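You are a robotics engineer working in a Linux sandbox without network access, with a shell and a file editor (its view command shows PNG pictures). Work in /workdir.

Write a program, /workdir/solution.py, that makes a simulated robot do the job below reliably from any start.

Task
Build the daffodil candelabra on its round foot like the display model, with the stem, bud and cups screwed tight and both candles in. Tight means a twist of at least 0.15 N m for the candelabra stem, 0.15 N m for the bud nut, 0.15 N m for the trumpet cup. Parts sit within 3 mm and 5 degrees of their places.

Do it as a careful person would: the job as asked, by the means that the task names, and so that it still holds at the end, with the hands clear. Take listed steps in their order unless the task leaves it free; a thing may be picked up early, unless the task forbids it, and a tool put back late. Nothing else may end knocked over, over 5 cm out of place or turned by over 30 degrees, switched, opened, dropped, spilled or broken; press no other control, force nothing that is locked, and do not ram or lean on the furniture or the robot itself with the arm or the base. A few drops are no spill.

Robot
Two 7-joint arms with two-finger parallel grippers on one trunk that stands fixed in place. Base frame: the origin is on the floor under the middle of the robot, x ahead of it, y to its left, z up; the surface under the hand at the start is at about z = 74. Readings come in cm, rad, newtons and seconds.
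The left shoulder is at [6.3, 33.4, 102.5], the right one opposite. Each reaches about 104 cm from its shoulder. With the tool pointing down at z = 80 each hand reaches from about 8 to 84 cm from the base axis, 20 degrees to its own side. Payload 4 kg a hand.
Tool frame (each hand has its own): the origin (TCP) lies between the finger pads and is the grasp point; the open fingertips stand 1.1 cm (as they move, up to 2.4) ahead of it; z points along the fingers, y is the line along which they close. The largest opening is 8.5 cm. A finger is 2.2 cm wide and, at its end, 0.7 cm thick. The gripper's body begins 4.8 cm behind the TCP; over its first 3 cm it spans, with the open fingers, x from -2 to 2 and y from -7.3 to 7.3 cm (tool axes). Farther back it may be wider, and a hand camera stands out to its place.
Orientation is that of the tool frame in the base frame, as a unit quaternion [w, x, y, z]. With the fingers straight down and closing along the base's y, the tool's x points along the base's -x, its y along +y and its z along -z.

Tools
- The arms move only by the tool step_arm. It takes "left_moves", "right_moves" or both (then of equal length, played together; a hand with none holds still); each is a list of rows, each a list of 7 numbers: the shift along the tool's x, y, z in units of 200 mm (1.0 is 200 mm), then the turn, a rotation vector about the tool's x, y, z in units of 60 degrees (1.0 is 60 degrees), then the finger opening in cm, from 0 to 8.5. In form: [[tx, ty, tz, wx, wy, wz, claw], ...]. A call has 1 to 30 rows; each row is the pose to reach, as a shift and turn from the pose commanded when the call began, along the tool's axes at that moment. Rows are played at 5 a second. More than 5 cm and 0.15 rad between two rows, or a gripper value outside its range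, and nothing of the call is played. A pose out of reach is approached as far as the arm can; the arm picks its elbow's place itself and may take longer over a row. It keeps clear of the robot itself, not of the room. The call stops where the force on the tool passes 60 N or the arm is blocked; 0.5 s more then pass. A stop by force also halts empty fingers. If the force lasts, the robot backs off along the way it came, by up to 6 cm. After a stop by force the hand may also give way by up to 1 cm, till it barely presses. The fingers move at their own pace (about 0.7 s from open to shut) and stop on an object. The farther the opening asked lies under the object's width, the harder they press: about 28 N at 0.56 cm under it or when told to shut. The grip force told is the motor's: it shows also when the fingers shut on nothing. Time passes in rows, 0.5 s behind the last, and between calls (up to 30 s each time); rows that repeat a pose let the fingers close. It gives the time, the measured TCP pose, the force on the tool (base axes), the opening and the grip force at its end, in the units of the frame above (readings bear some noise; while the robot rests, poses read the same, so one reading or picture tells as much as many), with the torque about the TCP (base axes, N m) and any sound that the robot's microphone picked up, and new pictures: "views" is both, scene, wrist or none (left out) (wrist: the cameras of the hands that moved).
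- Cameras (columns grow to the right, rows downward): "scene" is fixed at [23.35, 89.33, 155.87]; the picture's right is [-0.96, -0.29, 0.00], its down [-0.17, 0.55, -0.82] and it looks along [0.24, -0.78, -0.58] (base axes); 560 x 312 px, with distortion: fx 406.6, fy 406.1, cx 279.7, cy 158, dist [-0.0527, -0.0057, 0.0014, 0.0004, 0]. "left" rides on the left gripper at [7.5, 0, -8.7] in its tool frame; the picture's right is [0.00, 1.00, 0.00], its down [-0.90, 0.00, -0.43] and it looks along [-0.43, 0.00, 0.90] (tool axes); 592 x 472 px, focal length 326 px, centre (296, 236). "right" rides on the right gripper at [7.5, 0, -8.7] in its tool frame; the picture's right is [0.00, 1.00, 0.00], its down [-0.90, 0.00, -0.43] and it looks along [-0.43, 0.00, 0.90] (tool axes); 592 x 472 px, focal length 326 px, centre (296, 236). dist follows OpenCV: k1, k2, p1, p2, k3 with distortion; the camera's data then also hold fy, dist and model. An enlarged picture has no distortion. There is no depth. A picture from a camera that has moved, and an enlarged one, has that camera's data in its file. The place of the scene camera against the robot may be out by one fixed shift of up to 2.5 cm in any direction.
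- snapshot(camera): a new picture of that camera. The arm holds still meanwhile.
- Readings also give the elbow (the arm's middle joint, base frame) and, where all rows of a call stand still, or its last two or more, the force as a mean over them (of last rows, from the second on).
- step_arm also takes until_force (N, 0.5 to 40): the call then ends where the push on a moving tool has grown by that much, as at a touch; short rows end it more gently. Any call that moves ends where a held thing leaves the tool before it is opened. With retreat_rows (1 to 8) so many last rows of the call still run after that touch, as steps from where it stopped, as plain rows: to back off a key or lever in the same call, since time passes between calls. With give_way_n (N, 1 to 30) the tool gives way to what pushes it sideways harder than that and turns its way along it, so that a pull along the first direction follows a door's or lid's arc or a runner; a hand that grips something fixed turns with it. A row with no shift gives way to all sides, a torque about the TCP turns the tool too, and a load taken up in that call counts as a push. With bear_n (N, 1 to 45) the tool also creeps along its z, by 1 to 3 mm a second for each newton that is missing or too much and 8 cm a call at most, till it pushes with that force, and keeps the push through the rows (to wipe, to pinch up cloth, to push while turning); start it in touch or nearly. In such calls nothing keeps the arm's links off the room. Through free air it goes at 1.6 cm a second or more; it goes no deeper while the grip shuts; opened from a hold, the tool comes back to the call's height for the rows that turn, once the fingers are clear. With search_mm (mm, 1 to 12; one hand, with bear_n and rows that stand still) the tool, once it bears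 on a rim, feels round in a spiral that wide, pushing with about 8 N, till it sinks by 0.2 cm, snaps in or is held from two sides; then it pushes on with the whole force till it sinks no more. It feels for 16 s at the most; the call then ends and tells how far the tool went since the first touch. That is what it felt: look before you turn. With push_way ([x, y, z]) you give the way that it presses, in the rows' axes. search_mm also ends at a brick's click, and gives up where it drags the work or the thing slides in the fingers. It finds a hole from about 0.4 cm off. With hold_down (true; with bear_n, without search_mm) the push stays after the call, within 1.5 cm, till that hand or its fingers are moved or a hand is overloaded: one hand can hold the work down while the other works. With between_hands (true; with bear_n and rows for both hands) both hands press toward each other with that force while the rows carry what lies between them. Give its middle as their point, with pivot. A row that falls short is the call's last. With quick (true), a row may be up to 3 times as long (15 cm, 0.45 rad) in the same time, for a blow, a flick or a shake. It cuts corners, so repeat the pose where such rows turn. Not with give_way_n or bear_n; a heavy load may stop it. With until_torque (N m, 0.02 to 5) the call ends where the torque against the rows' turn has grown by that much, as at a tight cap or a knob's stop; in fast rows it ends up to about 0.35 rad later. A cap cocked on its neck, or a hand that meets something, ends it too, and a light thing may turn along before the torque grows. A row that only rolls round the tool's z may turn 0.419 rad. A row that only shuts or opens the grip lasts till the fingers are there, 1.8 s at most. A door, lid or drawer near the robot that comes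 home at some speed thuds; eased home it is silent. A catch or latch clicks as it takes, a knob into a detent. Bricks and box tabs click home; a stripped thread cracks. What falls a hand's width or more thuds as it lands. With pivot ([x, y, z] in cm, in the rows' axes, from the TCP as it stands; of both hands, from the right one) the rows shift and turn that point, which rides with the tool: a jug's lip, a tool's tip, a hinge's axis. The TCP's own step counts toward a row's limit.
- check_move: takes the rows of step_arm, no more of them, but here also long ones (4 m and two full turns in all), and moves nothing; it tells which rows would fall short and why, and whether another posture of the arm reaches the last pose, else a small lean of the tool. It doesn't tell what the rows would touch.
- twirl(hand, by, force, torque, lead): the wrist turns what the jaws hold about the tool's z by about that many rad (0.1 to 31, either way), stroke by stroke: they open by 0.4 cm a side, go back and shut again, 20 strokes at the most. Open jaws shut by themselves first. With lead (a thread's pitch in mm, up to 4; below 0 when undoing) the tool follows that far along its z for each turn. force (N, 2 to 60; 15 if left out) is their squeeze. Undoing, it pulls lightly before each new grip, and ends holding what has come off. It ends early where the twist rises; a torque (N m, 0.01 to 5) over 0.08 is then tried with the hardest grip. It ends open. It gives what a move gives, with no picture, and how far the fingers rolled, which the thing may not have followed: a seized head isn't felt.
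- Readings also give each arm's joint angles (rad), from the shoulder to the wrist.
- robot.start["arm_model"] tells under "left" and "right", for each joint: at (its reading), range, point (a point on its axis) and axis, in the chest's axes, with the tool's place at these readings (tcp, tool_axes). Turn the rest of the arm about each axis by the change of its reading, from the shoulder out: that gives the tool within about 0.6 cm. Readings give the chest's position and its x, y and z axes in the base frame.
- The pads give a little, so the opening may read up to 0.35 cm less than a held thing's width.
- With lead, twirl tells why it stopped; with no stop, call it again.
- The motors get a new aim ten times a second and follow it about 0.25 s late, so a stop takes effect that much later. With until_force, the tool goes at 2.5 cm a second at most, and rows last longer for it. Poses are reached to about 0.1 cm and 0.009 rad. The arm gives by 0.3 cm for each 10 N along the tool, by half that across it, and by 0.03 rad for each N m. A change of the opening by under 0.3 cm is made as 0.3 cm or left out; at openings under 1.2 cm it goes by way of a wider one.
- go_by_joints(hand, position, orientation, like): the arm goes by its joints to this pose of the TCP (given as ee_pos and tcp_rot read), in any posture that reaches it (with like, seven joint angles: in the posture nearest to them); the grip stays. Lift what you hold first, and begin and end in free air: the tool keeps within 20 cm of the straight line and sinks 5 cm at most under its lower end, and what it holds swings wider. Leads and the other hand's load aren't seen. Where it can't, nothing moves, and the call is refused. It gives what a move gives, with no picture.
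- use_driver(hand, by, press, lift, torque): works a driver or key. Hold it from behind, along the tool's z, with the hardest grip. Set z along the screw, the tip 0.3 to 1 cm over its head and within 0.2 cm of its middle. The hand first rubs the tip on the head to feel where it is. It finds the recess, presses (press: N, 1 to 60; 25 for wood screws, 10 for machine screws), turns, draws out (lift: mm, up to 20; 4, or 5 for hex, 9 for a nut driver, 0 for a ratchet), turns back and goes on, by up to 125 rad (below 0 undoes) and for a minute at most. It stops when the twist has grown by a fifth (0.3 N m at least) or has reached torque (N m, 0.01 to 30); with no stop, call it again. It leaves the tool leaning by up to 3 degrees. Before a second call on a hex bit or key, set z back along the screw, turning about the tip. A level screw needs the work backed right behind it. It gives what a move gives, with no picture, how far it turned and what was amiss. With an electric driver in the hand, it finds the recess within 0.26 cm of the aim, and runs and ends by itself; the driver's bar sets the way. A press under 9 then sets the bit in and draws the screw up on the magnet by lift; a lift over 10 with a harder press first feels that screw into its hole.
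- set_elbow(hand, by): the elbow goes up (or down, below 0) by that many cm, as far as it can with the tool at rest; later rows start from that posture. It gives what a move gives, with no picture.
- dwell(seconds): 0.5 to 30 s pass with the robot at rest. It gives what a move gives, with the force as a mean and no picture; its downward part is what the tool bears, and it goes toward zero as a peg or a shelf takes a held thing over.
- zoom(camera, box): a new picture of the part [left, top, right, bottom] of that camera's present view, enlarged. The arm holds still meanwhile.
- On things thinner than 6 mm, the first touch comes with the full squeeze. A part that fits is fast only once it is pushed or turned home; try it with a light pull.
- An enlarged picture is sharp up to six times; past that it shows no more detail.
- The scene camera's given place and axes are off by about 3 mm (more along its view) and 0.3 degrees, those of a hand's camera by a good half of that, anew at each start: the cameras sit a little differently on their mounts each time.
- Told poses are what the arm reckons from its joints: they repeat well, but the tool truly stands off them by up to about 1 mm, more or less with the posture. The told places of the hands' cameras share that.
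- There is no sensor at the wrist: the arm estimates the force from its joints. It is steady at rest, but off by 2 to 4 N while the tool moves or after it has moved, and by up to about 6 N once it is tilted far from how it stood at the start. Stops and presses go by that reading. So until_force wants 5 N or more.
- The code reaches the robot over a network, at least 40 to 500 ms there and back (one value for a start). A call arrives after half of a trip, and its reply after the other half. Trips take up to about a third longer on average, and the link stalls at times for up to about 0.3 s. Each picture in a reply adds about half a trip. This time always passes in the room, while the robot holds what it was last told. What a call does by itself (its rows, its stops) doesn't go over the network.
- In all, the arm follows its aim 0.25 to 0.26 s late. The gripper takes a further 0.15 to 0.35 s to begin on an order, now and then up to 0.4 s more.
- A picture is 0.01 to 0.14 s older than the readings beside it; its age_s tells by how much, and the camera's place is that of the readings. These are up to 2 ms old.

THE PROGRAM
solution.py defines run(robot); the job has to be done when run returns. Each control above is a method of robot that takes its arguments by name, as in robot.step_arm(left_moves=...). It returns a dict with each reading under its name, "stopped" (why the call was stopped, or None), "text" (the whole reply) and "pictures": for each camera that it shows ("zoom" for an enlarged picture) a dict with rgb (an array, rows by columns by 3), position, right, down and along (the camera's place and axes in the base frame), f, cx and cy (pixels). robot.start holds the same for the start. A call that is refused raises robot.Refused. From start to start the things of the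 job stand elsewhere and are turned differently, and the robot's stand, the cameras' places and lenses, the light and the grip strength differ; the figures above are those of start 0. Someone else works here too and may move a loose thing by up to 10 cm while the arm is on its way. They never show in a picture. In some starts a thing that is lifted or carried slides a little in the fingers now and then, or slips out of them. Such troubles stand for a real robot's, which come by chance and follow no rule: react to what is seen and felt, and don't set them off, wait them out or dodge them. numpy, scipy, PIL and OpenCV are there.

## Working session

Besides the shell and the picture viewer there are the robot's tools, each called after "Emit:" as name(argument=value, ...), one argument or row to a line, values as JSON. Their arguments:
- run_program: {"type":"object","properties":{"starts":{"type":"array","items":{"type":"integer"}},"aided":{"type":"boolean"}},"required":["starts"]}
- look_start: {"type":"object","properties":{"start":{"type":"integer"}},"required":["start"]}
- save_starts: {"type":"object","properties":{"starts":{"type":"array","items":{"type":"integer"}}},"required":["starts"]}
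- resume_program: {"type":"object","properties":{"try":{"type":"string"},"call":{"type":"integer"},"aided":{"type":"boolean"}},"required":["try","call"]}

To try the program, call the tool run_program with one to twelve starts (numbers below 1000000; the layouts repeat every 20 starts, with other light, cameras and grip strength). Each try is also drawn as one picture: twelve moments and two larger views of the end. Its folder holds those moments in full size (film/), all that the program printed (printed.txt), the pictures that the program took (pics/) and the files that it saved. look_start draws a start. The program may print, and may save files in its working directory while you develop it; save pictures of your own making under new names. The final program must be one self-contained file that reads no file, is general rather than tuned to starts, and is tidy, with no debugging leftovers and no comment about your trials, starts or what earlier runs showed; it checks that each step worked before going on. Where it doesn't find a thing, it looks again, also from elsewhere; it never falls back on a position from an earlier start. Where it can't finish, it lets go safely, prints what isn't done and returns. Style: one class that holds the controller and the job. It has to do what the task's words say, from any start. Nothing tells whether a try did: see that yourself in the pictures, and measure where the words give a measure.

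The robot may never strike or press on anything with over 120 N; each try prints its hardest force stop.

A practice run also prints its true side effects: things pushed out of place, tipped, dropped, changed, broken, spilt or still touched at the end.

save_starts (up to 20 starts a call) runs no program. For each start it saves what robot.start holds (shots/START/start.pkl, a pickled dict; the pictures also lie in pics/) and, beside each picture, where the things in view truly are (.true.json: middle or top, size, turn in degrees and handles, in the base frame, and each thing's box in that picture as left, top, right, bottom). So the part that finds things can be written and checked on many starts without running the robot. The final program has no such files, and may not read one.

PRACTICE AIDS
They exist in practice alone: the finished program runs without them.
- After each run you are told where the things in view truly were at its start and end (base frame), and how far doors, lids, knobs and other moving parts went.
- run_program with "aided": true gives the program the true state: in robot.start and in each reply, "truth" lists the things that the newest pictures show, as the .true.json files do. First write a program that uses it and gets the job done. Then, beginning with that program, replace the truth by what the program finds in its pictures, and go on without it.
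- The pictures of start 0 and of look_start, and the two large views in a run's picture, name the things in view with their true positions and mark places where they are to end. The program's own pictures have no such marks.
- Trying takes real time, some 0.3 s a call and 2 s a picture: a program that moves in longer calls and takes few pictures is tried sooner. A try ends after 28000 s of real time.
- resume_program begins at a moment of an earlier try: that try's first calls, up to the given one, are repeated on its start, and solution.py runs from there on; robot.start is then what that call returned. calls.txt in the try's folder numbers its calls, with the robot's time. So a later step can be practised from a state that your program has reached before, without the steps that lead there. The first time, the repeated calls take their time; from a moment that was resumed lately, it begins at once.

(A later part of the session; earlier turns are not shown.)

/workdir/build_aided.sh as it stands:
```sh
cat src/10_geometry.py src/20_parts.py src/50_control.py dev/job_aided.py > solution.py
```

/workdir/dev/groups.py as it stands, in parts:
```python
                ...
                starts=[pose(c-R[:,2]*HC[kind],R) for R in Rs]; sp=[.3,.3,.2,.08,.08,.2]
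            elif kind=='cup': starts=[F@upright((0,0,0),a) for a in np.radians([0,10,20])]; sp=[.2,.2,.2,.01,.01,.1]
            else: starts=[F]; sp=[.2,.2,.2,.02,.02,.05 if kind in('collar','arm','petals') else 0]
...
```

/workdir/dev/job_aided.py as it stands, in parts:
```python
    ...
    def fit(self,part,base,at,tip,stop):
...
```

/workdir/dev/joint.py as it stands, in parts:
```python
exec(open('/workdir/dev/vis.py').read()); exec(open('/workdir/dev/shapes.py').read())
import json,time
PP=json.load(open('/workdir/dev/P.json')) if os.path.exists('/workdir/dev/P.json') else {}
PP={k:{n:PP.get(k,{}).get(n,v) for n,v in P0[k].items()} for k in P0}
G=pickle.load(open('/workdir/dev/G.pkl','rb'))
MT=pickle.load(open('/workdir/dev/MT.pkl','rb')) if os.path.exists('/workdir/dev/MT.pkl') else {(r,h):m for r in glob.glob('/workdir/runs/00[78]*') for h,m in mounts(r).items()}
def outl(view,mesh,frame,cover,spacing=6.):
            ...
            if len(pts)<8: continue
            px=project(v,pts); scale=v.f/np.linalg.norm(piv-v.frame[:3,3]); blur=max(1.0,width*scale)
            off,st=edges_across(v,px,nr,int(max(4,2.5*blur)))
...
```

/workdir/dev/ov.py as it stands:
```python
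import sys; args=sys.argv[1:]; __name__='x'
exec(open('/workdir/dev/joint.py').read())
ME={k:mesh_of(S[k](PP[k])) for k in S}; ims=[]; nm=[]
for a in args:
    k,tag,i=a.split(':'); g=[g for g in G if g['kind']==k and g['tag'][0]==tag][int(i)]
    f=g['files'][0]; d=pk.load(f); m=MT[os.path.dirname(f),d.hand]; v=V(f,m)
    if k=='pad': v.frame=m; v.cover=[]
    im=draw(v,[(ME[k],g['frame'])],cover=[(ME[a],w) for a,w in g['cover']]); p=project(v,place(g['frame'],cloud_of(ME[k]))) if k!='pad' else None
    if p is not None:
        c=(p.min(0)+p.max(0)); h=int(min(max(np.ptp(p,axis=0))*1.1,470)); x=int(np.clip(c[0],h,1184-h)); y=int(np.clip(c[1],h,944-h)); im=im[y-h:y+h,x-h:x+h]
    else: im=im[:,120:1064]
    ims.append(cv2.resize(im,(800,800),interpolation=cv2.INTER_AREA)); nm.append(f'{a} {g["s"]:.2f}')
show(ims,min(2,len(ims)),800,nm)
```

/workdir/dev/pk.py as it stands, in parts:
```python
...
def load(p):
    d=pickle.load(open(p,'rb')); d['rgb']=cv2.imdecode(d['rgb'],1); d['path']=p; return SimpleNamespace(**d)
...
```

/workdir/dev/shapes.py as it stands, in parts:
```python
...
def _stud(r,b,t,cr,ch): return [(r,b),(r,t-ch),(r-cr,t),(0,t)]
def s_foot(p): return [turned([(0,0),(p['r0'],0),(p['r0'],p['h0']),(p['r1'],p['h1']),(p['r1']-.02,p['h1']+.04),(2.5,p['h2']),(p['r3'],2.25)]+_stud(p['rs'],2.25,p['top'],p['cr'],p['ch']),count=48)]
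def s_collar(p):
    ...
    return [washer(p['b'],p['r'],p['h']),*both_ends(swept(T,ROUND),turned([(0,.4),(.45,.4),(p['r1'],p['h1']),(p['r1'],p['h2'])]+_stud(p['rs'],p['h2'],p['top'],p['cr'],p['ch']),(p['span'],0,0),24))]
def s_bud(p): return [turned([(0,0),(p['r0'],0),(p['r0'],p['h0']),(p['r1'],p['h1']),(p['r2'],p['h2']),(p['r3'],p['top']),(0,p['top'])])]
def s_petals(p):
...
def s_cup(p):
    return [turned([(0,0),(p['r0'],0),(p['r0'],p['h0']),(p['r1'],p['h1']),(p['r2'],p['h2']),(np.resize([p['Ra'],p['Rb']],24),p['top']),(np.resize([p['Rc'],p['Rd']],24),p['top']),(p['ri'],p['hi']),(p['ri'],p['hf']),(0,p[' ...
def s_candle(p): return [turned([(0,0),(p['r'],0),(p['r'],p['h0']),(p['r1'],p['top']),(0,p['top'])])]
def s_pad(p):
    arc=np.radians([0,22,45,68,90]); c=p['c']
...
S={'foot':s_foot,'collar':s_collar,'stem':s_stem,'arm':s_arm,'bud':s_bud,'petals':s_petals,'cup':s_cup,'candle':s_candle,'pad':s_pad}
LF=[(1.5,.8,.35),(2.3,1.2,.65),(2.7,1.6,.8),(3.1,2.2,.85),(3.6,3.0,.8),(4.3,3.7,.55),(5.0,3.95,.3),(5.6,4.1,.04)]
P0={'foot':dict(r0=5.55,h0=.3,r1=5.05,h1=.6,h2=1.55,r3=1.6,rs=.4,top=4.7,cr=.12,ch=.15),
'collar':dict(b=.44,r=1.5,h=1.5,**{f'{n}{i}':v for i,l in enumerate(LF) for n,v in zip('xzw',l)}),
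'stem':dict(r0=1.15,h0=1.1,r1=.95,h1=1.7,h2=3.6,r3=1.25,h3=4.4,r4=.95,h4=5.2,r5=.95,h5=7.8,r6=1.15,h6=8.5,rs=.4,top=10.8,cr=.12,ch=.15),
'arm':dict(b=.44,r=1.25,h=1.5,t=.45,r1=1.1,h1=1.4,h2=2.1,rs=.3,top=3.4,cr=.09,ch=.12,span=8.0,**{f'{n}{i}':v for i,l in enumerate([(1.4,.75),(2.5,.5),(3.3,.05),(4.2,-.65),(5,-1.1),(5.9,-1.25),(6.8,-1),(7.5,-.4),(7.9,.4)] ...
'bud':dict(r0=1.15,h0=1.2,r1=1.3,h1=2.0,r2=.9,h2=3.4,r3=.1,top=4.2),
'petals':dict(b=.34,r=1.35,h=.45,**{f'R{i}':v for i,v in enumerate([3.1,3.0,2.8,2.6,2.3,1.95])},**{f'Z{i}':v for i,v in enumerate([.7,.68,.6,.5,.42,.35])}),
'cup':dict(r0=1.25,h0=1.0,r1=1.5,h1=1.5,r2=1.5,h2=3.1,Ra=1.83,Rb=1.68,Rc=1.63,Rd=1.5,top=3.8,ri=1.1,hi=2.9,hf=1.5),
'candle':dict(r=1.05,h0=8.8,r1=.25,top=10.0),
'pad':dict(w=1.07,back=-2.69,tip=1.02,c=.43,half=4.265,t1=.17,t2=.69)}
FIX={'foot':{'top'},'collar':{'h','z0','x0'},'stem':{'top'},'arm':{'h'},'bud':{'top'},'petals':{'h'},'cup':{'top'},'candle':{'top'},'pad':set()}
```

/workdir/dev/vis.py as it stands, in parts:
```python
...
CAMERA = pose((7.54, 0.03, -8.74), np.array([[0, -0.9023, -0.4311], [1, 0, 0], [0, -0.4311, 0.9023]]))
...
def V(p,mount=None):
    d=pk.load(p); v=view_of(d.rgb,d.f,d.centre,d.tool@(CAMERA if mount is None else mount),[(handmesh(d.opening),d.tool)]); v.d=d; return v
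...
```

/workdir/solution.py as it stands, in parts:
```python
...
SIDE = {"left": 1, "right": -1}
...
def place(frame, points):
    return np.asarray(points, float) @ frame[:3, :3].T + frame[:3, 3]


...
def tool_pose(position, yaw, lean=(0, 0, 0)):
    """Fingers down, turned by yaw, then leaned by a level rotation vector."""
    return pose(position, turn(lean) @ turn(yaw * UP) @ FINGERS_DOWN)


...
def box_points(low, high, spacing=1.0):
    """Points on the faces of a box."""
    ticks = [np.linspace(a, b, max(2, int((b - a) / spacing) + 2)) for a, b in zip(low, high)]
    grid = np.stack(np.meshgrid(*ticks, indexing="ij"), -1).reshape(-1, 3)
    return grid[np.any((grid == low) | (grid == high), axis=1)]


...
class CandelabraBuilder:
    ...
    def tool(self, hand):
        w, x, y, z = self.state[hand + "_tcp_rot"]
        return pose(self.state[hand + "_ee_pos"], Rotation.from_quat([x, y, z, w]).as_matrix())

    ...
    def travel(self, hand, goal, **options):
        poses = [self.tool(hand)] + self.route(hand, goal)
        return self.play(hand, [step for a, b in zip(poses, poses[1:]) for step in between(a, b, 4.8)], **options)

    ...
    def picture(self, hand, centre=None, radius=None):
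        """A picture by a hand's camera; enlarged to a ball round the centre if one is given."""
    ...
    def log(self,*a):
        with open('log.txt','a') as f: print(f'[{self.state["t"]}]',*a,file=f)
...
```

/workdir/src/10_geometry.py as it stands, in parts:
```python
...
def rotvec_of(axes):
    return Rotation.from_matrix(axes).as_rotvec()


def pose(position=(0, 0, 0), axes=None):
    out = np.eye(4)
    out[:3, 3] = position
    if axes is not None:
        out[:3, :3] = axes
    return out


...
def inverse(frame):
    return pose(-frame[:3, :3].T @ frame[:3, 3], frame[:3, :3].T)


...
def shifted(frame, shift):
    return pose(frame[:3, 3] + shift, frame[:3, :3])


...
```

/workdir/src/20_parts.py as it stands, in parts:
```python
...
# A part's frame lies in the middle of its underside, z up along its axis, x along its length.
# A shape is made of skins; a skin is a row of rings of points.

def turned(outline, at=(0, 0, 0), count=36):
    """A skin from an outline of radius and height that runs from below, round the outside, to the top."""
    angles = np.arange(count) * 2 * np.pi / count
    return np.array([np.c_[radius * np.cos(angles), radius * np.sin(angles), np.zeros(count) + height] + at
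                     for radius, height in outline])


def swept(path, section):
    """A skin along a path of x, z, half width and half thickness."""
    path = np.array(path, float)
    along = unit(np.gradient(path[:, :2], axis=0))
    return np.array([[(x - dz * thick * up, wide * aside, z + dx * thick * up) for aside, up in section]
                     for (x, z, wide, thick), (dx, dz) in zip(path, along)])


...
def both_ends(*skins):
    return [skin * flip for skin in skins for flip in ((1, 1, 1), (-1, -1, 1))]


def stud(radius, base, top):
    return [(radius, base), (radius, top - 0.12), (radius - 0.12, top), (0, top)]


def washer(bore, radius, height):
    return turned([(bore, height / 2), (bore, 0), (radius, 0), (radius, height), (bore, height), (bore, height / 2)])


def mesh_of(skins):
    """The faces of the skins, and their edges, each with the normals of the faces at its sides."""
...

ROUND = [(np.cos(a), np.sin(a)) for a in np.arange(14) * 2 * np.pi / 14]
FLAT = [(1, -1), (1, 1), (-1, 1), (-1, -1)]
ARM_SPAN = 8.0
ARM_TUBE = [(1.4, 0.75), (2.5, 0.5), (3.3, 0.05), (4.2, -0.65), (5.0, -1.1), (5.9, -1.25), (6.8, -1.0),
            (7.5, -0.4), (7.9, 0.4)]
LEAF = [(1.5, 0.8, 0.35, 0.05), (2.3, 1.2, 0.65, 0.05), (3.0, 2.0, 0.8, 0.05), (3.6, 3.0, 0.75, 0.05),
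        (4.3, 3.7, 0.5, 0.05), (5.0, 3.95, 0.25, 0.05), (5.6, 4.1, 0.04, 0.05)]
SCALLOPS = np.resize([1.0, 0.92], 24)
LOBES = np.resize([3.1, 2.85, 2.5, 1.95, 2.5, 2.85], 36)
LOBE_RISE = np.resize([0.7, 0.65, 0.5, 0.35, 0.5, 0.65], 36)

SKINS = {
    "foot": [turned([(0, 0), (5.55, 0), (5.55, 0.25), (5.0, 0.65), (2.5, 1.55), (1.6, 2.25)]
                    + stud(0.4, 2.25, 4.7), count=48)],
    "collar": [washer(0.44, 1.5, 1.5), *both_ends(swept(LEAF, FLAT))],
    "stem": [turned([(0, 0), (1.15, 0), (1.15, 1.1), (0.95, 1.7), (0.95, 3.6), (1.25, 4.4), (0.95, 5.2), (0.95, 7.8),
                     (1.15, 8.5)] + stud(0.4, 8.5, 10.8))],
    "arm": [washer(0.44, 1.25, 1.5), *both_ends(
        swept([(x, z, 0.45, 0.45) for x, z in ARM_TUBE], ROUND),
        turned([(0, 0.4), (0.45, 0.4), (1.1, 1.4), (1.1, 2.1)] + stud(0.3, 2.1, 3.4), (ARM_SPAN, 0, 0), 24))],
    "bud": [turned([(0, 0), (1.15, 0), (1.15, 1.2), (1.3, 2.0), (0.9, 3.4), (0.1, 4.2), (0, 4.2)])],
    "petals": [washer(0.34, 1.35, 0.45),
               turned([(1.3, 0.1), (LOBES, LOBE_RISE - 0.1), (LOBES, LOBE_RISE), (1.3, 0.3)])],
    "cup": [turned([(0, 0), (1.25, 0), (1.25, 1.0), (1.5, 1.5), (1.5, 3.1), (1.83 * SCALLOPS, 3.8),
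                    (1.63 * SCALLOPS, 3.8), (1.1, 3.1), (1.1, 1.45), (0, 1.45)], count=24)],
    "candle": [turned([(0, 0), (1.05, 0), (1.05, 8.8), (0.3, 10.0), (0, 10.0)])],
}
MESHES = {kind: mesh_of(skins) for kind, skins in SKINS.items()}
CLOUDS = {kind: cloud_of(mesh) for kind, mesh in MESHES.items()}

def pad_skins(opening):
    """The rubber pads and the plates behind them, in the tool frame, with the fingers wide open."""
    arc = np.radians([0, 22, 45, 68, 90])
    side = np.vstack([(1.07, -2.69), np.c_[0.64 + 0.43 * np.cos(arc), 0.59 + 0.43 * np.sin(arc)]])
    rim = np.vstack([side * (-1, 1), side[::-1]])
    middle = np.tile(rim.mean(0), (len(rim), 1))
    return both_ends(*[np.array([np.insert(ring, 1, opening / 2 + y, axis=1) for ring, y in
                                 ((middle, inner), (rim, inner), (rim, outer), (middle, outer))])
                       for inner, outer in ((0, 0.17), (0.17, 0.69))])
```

View /workdir/view/m.png

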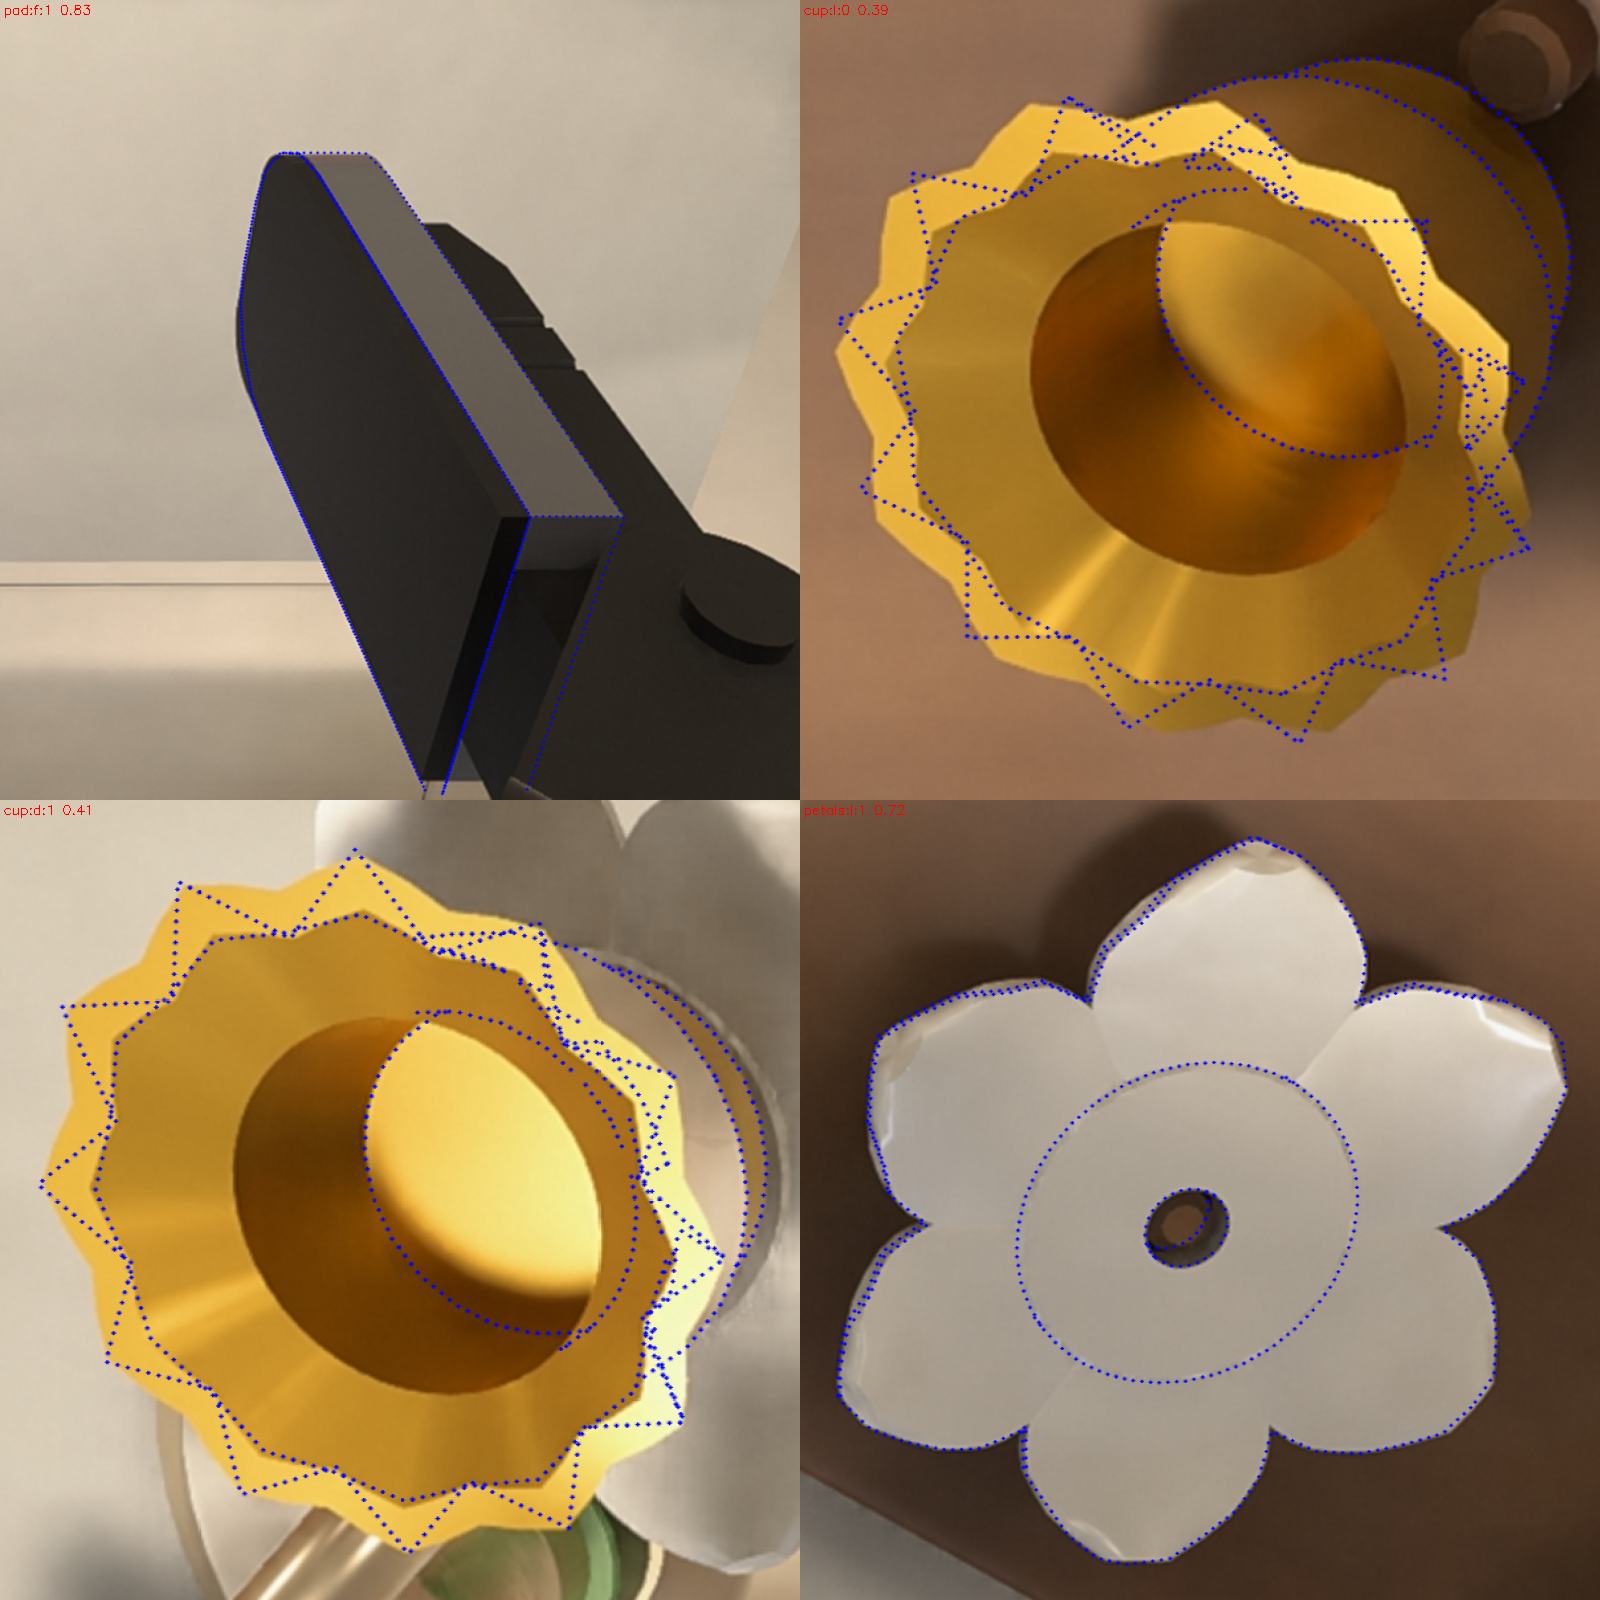

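```bash
cd /workdir; python3 - <<'EOF'
import json,re,os
s=open('dev/shapes.py').read()
s=s.replace("(p['r1']-.02,p['h1']+.04)","(p['r1'],p['h1'])").replace("(p['ri'],p['hi']),(p['ri'],p['hf'])","(p['ri'],p['hi']),(p['ri'],p['hi']),(p['ri'],p['hf'])")
s=s.replace("Ra=1.83,Rb=1.68,Rc=1.63,Rd=1.5,top=3.8,ri=1.1,hi=2.9,hf=1.5","Ra=1.93,Rb=1.78,Rc=1.63,Rd=1.5,top=3.8,ri=1.08,hi=2.9,hf=1.45").replace("'collar':{'h','z0','x0'}","'collar':{'z0','x0'}").replace("'arm':{'h'}","'arm':{'h2'}")
open('dev/shapes.py','w').write(s)
P=json.load(open('dev/P.json')); del P['pad']; del P['cup']; P['arm']['h2']=2.1
exec(s[s.index('LF='):]); P['pad']=P0['pad']; P['cup']=P0['cup']
json.dump(P,open('dev/P.json','w')); os.remove('dev/MT.pkl')
s=open('dev/joint.py').read()
s=s.replace("blur=max(1.0,width*scale)","blur=max(1.0,(min(width,.015) if k=='pad' else width)*scale)")
open('dev/joint.py','w').write(s)
import glob,pickle
d=pickle.load(open('runs/008_start7/v006_survey.pkl','rb'))
for t in d['truth']: print(t)
EOF
sed -i 's/np.radians(\[0,10,20\])/np.radians([0,6,12,18,24])/' dev/groups.py
OMP_NUM_THREADS=2 timeout 570 python3 dev/groups.py | grep cup;  OMP_NUM_THREADS=2 timeout 400 python3 dev/joint.py .04 .04 .04 .04 .03 .03 .02 .02 .02 .02 .02 .02 | tail -20
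```

```text
{'name': 'candelabra foot', 'centre': [45.0, -1.6, 76.3], 'size': [11.1, 11.1, 4.7], 'yaw': -29.0, 'tilt': 0, 'foot_top_z': [74.0, 78.7]}
{'name': 'leaf collar', 'centre': [26.8, -11.6, 76.1], 'size': [11.3, 3.0, 4.2], 'yaw': 19.0, 'tilt': 0, 'foot_top_z': [74.0, 78.2]}
{'name': 'candelabra arm', 'centre': [39.4, 20.5, 78.6], 'size': [18.2, 2.5, 5.1], 'yaw': -105.0, 'tilt': 0, 'foot_top_z': [76.0, 81.1]}
{'name': 'petal ring', 'centre': [34.5, -22.0, 77.0], 'size': [6.2, 5.5, 0.8], 'yaw': -90.0, 'tilt': 0, 'foot_top_z': [76.6, 77.4]}
{'name': 'lilac candle', 'centre': [60.4, -13.4, 79.8], 'size': [2.1, 2.1, 10.0], 'yaw': -84.0, 'tilt': 0, 'foot_top_z': [74.8, 84.8]}
{'name': 'petal ring', 'centre': [34.5, -31.5, 77.0], 'size': [6.2, 5.5, 0.8], 'yaw': -90.0, 'tilt': 0, 'foot_top_z': [76.6, 77.4]}
{'name': 'lilac candle', 'centre': [61.1, -19.9, 79.8], 'size': [2.1, 2.1, 10.0], 'yaw': -84.0, 'tilt': 0, 'foot_top_z': [74.8, 84.8]}
{'name': 'candelabra stem', 'centre': [32.2, 30.1, 80.8], 'size': [2.5, 2.5, 10.8], 'yaw': -105.0, 'tilt': 0, 'foot_top_z': [75.4, 86.2]}
{'name': 'bud nut', 'centre': [47.2, -31.2, 76.7], 'size': [2.6, 2.6, 4.2], 'yaw': 151.0, 'tilt': 85, 'foot_top_z': [75.2, 78.2]}
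{'name': 'trumpet cup', 'centre': [57.3, 3.1, 75.9], 'size': [3.4, 3.2, 3.8], 'yaw': 11.0, 'tilt': 0, 'foot_top_z': [74.0, 77.8]}
{'name': 'trumpet cup', 'centre': [27.5, -20.2, 75.9], 'size': [3.4, 3.2, 3.8], 'yaw': -4.0, 'tilt': 0, 'foot_top_z': [74.0, 77.8]}
{'name': 'finished display model', 'centre': [72.7, -4.4, 92.1], 'size': [22.2, 11.1, 26.2], 'yaw': -90.0, 'tilt': 0, 'foot_top_z': [79.0, 105.2]}
{'name': 'candle block', 'centre': [60.7, -16.6, 75.3], 'size': [12.0, 5.5, 2.6], 'yaw': -84.0, 'tilt': 0, 'foot_top_z': [74.0, 76.6]}
{'name': 'parts board', 'centre': [39.0, -29.0, 75.5], 'size': [23.0, 17.0, 3.0], 'yaw': -90.0, 'tilt': 0, 'foot_top_z': [74.0, 77.0]}
{'name': 'display riser', 'centre': [72.7, -4.4, 76.5], 'size': [26.0, 13.0, 5.0], 'yaw': -90.0, 'tilt': 0, 'foot_top_z': [74.0, 79.0]}
{'name': 'parts board', 'centre': [35.1, 21.6, 76.4], 'size': [23.0, 17.0, 4.9], 'yaw': -105.0, 'tilt': 0, 'foot_top_z': [74.0, 78.9]}
cup [('l', 0.52), ('l', 0.56), ('l', 0.53), ('l', 0.52), ('l', 0.49), ('d', 0.54), ('d', 0.5), ('d', 0.51), ('d', 0.51), ('t', 0.55), ('t', 0.51), ('t', 0.51), ('t', 0.51)]
0.02 15 {'pad': 0.74, 'foot': 0.71, 'collar': 0.77, 'stem': 0.77, 'arm': 0.75, 'bud': 0.83, 'petals': 0.68, 'cup': 0.87, 'candle': 0.71}
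0.02 17 {'pad': 0.74, 'foot': 0.71, 'collar': 0.77, 'stem': 0.77, 'arm': 0.75, 'bud': 0.83, 'petals': 0.68, 'cup': 0.87, 'candle': 0.71}
foot r0=5.519 h0=0.355 r1=4.986 h1=0.846 h2=1.550 r3=1.600 rs=0.388 top=4.700 cr=0.089 ch=0.314
   err [0.012 0.04  0.047] [0.024 0.037 0.039]
collar b=0.429 r=1.475 h=1.340 x0=1.500 z0=0.800 w0=0.606 x1=2.180 z1=1.228 w1=0.793 x2=2.727 z2=1.656 w2=0.881 x3=3.095 z3=2.183 w3=0.899 x4=3.649 z4=3.071 w4=0.752 x5=4.161 z5=3.566 w5=0.560 x6=4.868 z6=3.859 w6=0.313 x7=5.620 z7=3.974 w7=0.050
   err [ 0.     0.047 -0.023] [0.038 0.052 0.047]
stem r0=1.140 h0=1.247 r1=0.937 h1=1.688 h2=3.660 r3=1.261 h3=4.401 r4=0.940 h4=5.212 r5=0.952 h5=8.104 r6=1.155 h6=8.500 rs=0.393 top=10.800 cr=0.091 ch=0.233
   err [-0.011  0.06  -0.033] [0.045 0.055 0.049]
arm b=0.422 r=1.225 h=1.438 t=0.471 r1=1.102 h1=1.523 h2=2.100 rs=0.296 top=3.403 cr=0.093 ch=0.167 span=7.999 x0=1.409 z0=0.787 x1=2.498 z1=0.515 x2=3.339 z2=0.101 x3=4.273 z3=-0.636 x4=5.005 z4=-1.082 x5=5.906 z5=-1.217 x6=6.815 z6=-0.995 x7=7.436 z7=-0.475 x8=7.922 z8=0.388
   err [-0.02   0.035 -0.037] [0.072 0.059 0.063]
bud r0=1.140 h0=1.106 r1=1.325 h1=2.007 r2=0.907 h2=3.340 r3=0.087 top=4.200
   err [-0.057  0.049  0.024] [0.041 0.078 0.043]
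petals b=0.334 r=1.396 h=0.450 R0=3.121 R1=3.022 R2=2.862 R3=2.639 R4=2.479 R5=2.130 Z0=0.502 Z1=0.605 Z2=0.562 Z3=0.625 Z4=0.491 Z5=0.430
   err [-0.046  0.038  0.034] [0.067 0.068 0.077]
cup r0=1.241 h0=1.000 r1=1.460 h1=1.391 r2=1.436 h2=3.188 Ra=1.944 Rb=1.780 Rc=1.675 Rd=1.534 top=3.800 ri=1.080 hi=3.292 hf=1.309
   err [-0.066  0.039  0.048] [0.049 0.05  0.026]
candle r=1.040 h0=8.727 r1=0.304 top=10.000
   err [-0.084  0.051  0.046] [0.042 0.029 0.025]
pad w=1.103 back=-2.557 tip=1.207 c=0.480 half=4.295 t1=0.156 t2=0.666
[ 7.514  0.036 -8.558 -0.001  0.    -0.   ] [0.109 0.096 0.153 0.002 0.001 0.002]
```

```bash
cd /workdir; sed -i 's/min(2,len(ims)),800/min(3,len(ims)),600/' dev/ov.py; python3 dev/ov.py foot:l:1 collar:l:0 candle:l:0 candle:d:1 arm:d:1 bud:l:2
```

```text
(no output)
```

View /workdir/view/m.png

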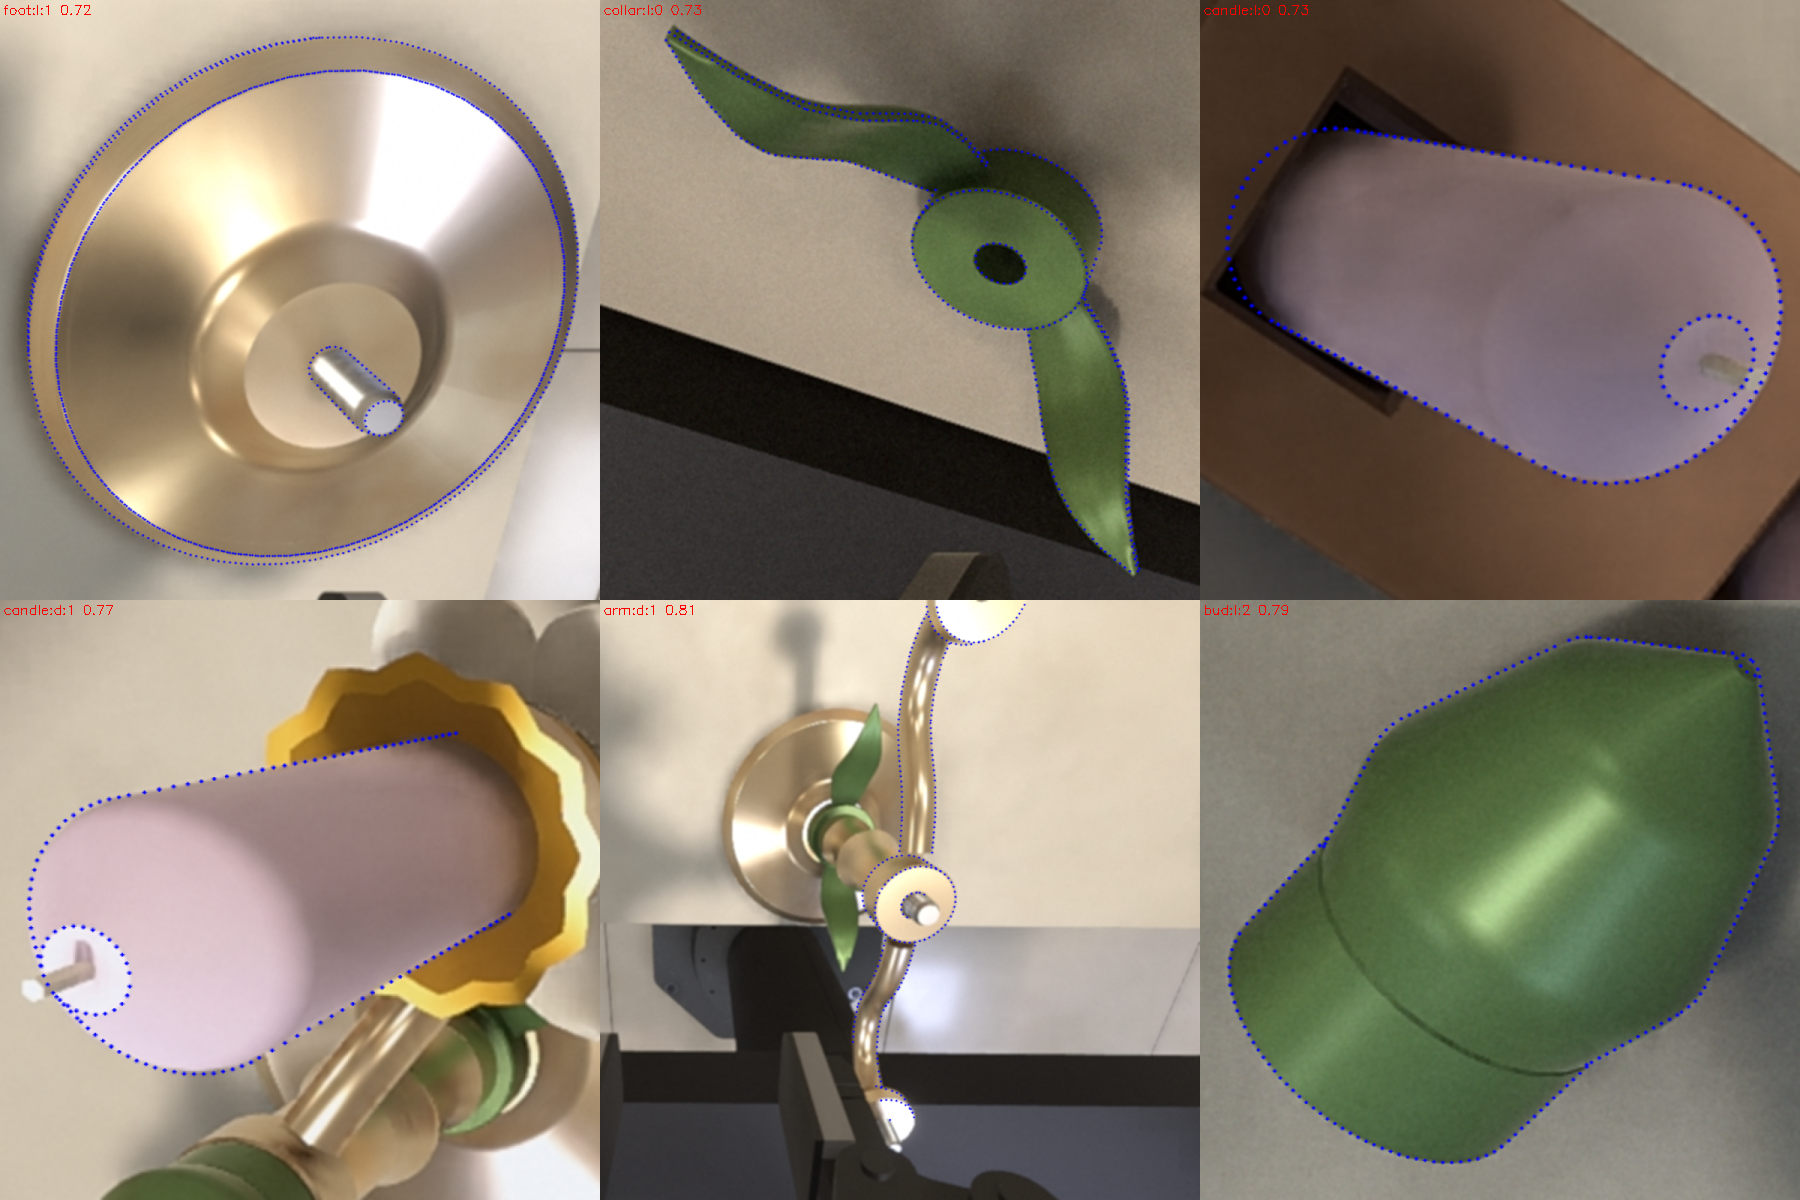

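```bash
cd /workdir; python3 - <<'EOF'
import json,re,os
s=open('dev/shapes.py').read()
s=s.replace("(p['r3'],2.25)]+_stud(p['rs'],2.25,","(p['r3'],p['h3']),(p['r3'],p['h3'])]+_stud(p['rs'],p['h3'],").replace("r3=1.6,rs=.4","r3=1.55,h3=2.4,rs=.4")
s=s.replace("(p['r0'],p['h0']),(p['r1'],p['h1']),(p['r2'],p['h2']),(p['r3'],p['top']),(0,p['top'])","(p['r0'],p['h0']),(p['r0'],p['h0']),(p['r1'],p['h1']),(p['r2'],p['h2']),(p['r3'],p['top']),(0,p['top'])")
s=s.replace("(p['r1'],p['top']),(0,p['top'])])]\ndef s_pad","(p['r1'],p['top']),(p['rw'],p['top']),(p['rw'],p['hw']),(0,p['hw'])])]\ndef s_pad").replace("r1=.25,top=10.0","r1=.25,top=10.0,rw=.07,hw=10.6")
open('dev/shapes.py','w').write(s)
P=json.load(open('dev/P.json')); del P['foot']['r3']; json.dump(P,open('dev/P.json','w'))
EOF
OMP_NUM_THREADS=2 timeout 500 python3 dev/joint.py .05 .05 .04 .04 .03 .03 .02 .02 .02 .02 .015 .015 .015 | tail -19
cat > dev/chk_mount.py <<'EOF'
__name__='x'
exec(open('/workdir/dev/joint.py').read())
pm=mesh_of(S['pad'](PP['pad'])); E=[]
for g in G:
    if g['kind']!='pad': continue
    vs=[V(f) for f in g['files']]
    for v in vs: v.cover=[]; v.frame=C0=shifted(CAMERA,(0,0,.17))
    F,s=fit(vs,pm,pose(),[.3,.3,.3,.003,.003,.003],reach=.5); m=inverse(F)@C0; M=MT[os.path.dirname(g['files'][0]),vs[0].d.hand]
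    e=np.r_[m[:3,3]-M[:3,3],1000*rotvec_of(m[:3,:3]@M[:3,:3].T)]; E.append(e); print(g['files'][0][14:25],vs[0].d.hand,M[:3,3],1000*rotvec_of(M[:3,:3]@CAMERA[:3,:3].T).round(4),e.round(2),round(s,2))
print(np.mean(E,0),np.std(E,0))
EOF
python3 dev/chk_mount.py
```

```text
0.015 13 {'pad': 0.74, 'foot': 0.71, 'collar': 0.77, 'stem': 0.77, 'arm': 0.75, 'bud': 0.81, 'petals': 0.68, 'cup': 0.87, 'candle': 0.73}
foot r0=5.519 h0=0.379 r1=4.985 h1=0.873 h2=1.550 r3=1.602 h3=2.362 rs=0.391 top=4.700 cr=0.091 ch=0.301
   err [0.011 0.042 0.03 ] [0.024 0.04  0.04 ]
collar b=0.429 r=1.475 h=1.342 x0=1.500 z0=0.800 w0=0.606 x1=2.179 z1=1.229 w1=0.792 x2=2.729 z2=1.660 w2=0.881 x3=3.100 z3=2.191 w3=0.898 x4=3.653 z4=3.082 w4=0.750 x5=4.182 z5=3.581 w5=0.552 x6=4.881 z6=3.864 w6=0.308 x7=5.621 z7=3.975 w7=0.050
   err [ 0.001  0.047 -0.019] [0.038 0.051 0.047]
stem r0=1.140 h0=1.248 r1=0.938 h1=1.694 h2=3.656 r3=1.261 h3=4.401 r4=0.940 h4=5.207 r5=0.953 h5=8.096 r6=1.155 h6=8.500 rs=0.393 top=10.800 cr=0.091 ch=0.231
   err [-0.011  0.061 -0.029] [0.045 0.055 0.049]
arm b=0.422 r=1.225 h=1.439 t=0.471 r1=1.102 h1=1.523 h2=2.100 rs=0.296 top=3.403 cr=0.094 ch=0.165 span=7.999 x0=1.409 z0=0.787 x1=2.501 z1=0.515 x2=3.341 z2=0.100 x3=4.272 z3=-0.636 x4=5.002 z4=-1.081 x5=5.905 z5=-1.217 x6=6.804 z6=-0.999 x7=7.427 z7=-0.486 x8=7.925 z8=0.387
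   err [-0.021  0.035 -0.034] [0.072 0.058 0.062]
bud r0=1.144 h0=1.170 r1=1.327 h1=2.006 r2=0.907 h2=3.344 r3=0.090 top=4.200
   err [-0.058  0.052  0.026] [0.041 0.085 0.041]
petals b=0.334 r=1.396 h=0.450 R0=3.121 R1=3.023 R2=2.862 R3=2.639 R4=2.479 R5=2.130 Z0=0.504 Z1=0.605 Z2=0.562 Z3=0.625 Z4=0.494 Z5=0.431
   err [-0.045  0.038  0.039] [0.067 0.068 0.077]
cup r0=1.241 h0=1.000 r1=1.460 h1=1.393 r2=1.448 h2=3.205 Ra=1.944 Rb=1.780 Rc=1.676 Rd=1.534 top=3.800 ri=1.080 hi=3.292 hf=1.309
   err [-0.066  0.039  0.053] [0.049 0.05  0.026]
candle r=1.040 h0=8.721 r1=0.304 top=10.000 rw=0.069 hw=10.692
   err [-0.083  0.051  0.055] [0.042 0.028 0.026]
pad w=1.103 back=-2.561 tip=1.203 c=0.480 half=4.295 t1=0.156 t2=0.666
[ 7.515  0.036 -8.563 -0.001  0.     0.   ] [0.109 0.095 0.153 0.002 0.001 0.001]
007_start1/ left [ 7.608  0.    -8.56 ] [-3.3  0.6 -1.7] [ 0.    0.03  0.    1.8  -0.2   2.01] 0.7
007_start1/ right [ 7.675 -0.046 -8.606] [-0.2  1.1  1.6] [ 0.01  0.01  0.01  0.66 -1.1   0.61] 0.79
007_start11 left [ 7.492 -0.039 -8.46 ] [ 0.4  1.4 -0.7] [ 0.   -0.01  0.   -0.11 -0.57 -0.64] 0.77
007_start11 right [ 7.556  0.169 -8.58 ] [0.9 0.1 0.3] [ 0.    0.    0.    0.15 -0.03  0.13] 0.75
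007_start2/ left [ 7.43   0.035 -8.744] [-0.6 -0.6 -1.8] [-0.    0.01 -0.    0.83  0.17 -0.08] 0.74
007_start2/ right [ 7.287  0.005 -8.569] [-2.  -2.6  0.6] [-0.    0.01 -0.    0.93  0.54  0.04] 0.71
007_start3/ left [ 7.437  0.107 -8.647] [-0.7  0.7 -1.8] [-0.    0.03  0.    0.49 -0.02  2.84] 0.7
007_start3/ right [ 7.523  0.149 -8.319] [-1.7  0.9  2. ] [ 0.    0.    0.    0.01 -0.15  0.12] 0.78
007_start7/ left [ 7.558  0.127 -8.25 ] [-4.2  0.6  1.4] [-0.    0.02 -0.    0.59  0.56  1.65] 0.74
007_start7/ right [ 7.478 -0.148 -8.786] [-0.6  0.7 -0.7] [-0.    0.02 -0.    0.86  0.51  1.4 ] 0.71
007_start9/ left [ 7.477  0.169 -8.49 ] [ 1.6 -2.  -1.1] [-0.01  0.   -0.01 -0.44  0.91  0.54] 0.7
007_start9/ right [ 7.699  0.074 -8.69 ] [-0.6  0.9  1.9] [ 0.    0.    0.    0.01 -0.05  0.06] 0.8
008_start1/ left [ 7.603  0.005 -8.561] [-3.1  1.1 -1.3] [ 0.    0.03  0.01  1.65 -0.56  1.39] 0.7
008_start1/ right [ 7.677 -0.032 -8.602] [0.4 0.9 2.5] [ 0.01 -0.    0.    0.06 -0.91 -0.22] 0.78
008_start11 left [ 7.487 -0.045 -8.466] [-0.4  2.2 -0.9] [ 0.01  0.    0.01  0.68 -1.27 -0.4 ] 0.76
008_start11 right [ 7.543  0.172 -8.591] [0.5 1.9 1. ] [ 0.01 -0.    0.01  0.56 -1.85 -0.6 ] 0.74
008_start2/ left [ 7.429  0.027 -8.746] [-0.8 -0.3 -2.5] [ 0.    0.01  0.    1.03 -0.1   0.61] 0.74
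008_start2/ right [ 7.29   0.007 -8.564] [-1.8 -3.1  0.5] [-0.01  0.01 -0.01  0.67  1.07  0.11] 0.71
008_start7/ left [ 7.56   0.129 -8.253] [-4.3  0.5  1.7] [-0.    0.02 -0.    0.69  0.6   1.35] 0.74
008_start7/ right [ 7.487 -0.138 -8.776] [ 0.4 -0.6 -0.5] [-0.01  0.01 -0.02 -0.1   1.78  1.27] 0.71
[ 0.     0.01   0.     0.551 -0.034  0.609] [0.006 0.011 0.006 0.557 0.842 0.916]
```

```bash
cd /workdir; python3 - <<'EOF'
s=open('src/20_parts.py').read()
a=s.index('ROUND = ['); b=s.index('MESHES = ')
s=s[:a]+'''ROUND = [(np.cos(a), np.sin(a)) for a in np.arange(14) * 2 * np.pi / 14]
FLAT = [(1, -1), (1, 1), (-1, 1), (-1, -1)]
ARM_SPAN = 8.0
ARM_TUBE = [(1.41, 0.79), (2.5, 0.52), (3.34, 0.1), (4.27, -0.64), (5.0, -1.08), (5.9, -1.22), (6.8, -1.0),
            (7.43, -0.49), (7.92, 0.39)]
LEAF = [(1.5, 0.83, 0.6), (2.18, 1.26, 0.79), (2.73, 1.69, 0.88), (3.1, 2.22, 0.9), (3.65, 3.11, 0.75),
        (4.18, 3.61, 0.55), (4.88, 3.89, 0.31), (5.62, 4.0, 0.05)]
LOBES = np.resize([3.12, 3.02, 2.86, 2.64, 2.48, 2.13, 2.48, 2.64, 2.86, 3.02], 60)
LOBE_RISE = np.resize([0.52, 0.57, 0.56, 0.56, 0.48, 0.4, 0.48, 0.56, 0.56, 0.57], 60)

SKINS = {
    "foot": [turned([(0, 0), (5.52, 0), (5.52, 0.38), (4.99, 0.87), (4.99, 0.87), (2.5, 1.55), (1.6, 2.37),
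                     (1.6, 2.37)] + stud(0.39, 2.37, 4.7), count=48)],
    "collar": [washer(0.43, 1.475, 1.37), *both_ends(swept([(*spot, 0.05) for spot in LEAF], FLAT))],
    "stem": [turned([(0, 0), (1.14, 0), (1.14, 1.25), (0.94, 1.7), (0.94, 3.65), (1.26, 4.4), (0.94, 5.2),
                     (0.95, 8.1), (1.155, 8.5)] + stud(0.39, 8.5, 10.8))],
    "arm": [washer(0.42, 1.225, 1.44), *both_ends(
        swept([(x, z, 0.47, 0.47) for x, z in ARM_TUBE], ROUND),
        turned([(0, 0.4), (0.45, 0.4), (1.1, 1.52), (1.1, 2.1)] + stud(0.295, 2.1, 3.4), (ARM_SPAN, 0, 0), 24))],
    "bud": [turned([(0, 0), (1.145, 0), (1.145, 1.17), (1.145, 1.17), (1.325, 2.0), (0.905, 3.35), (0.09, 4.2),
                    (0, 4.2)])],
    "petals": [washer(0.335, 1.395, 0.42),
               turned([(1.3, 0.07), (LOBES, LOBE_RISE - 0.1), (LOBES, LOBE_RISE), (1.3, 0.27)], count=60)],
    "cup": [turned([(0, 0), (1.24, 0), (1.24, 1.0), (1.46, 1.4), (1.45, 3.2), (np.resize([1.945, 1.78], 24), 3.8),
                    (np.resize([1.675, 1.535], 24), 3.8), (1.08, 3.3), (1.08, 3.3), (1.08, 1.3), (0, 1.3)], count=24)],
    "candle": [turned([(0, 0), (1.04, 0), (1.04, 8.72), (0.3, 10.0), (0.07, 10.0), (0.07, 10.7), (0, 10.7)])],
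}
'''+s[b:]
s=s.replace("return [(radius, base), (radius, top - 0.12), (radius - 0.12, top), (0, top)]","return [(radius, base), (radius, top - 0.6 * radius), (radius - 0.09, top), (0, top)]")
a=s.index('def pad_skins')
s=s[:a]+'''def pad_skins():
    """The rubber pads and the plates behind them, in the tool frame, with the fingers wide open."""
    arc = np.radians([0, 22, 45, 68, 90])
    side = np.vstack([(1.1, -2.6), np.c_[0.62 + 0.48 * np.cos(arc), 0.68 + 0.48 * np.sin(arc)]])
    rim = np.vstack([side * (-1, 1), side[::-1]])
    middle = np.tile(rim.mean(0), (len(rim), 1))
    return both_ends(*[np.array([np.insert(ring, 1, y, axis=1) for ring, y in
                                 ((middle, inner), (rim, inner), (rim, outer), (middle, outer))])
                       for inner, outer in ((4.295, 4.45), (4.45, 4.96))])
'''
s=s.replace("# A shape is made of skins; a skin is a row of rings of points.","# A shape is made of skins; a skin is a row of rings of points. A ring given twice is a crisp edge.")
open('src/20_parts.py','w').write(s)
EOF
cp solution.py dev/solution_aided_v1.py
python3 - <<'EOF'
s=open('/workdir/dev/solution_aided_v1.py').read()
s+='''
def run(robot):
    b=CandelabraBuilder(robot); b.fixtures=box_points(np.array([66,-30,74.]),np.array([70,40,106.]),2)
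    def sv(hand,y):
        b.travel(hand,tool_pose((47,SIDE[hand]*y,113),SIDE[hand]*np.pi/2)); b.tag='survey'; b.picture(hand); b.log(hand,b.tool(hand).round(4).tolist())
    def cal(hand):
        for side in(1,-1):
            b.tag='finger'; b.picture(hand,place(b.tool(hand),(0,side*4.8,-.8)),2.4)
    sv('right',32); sv('left',10); cal('left'); sv('left',32); sv('right',10); cal('right')
'''
open('/workdir/solution.py','w').write(s)
EOF
```

```text
(no output)
```

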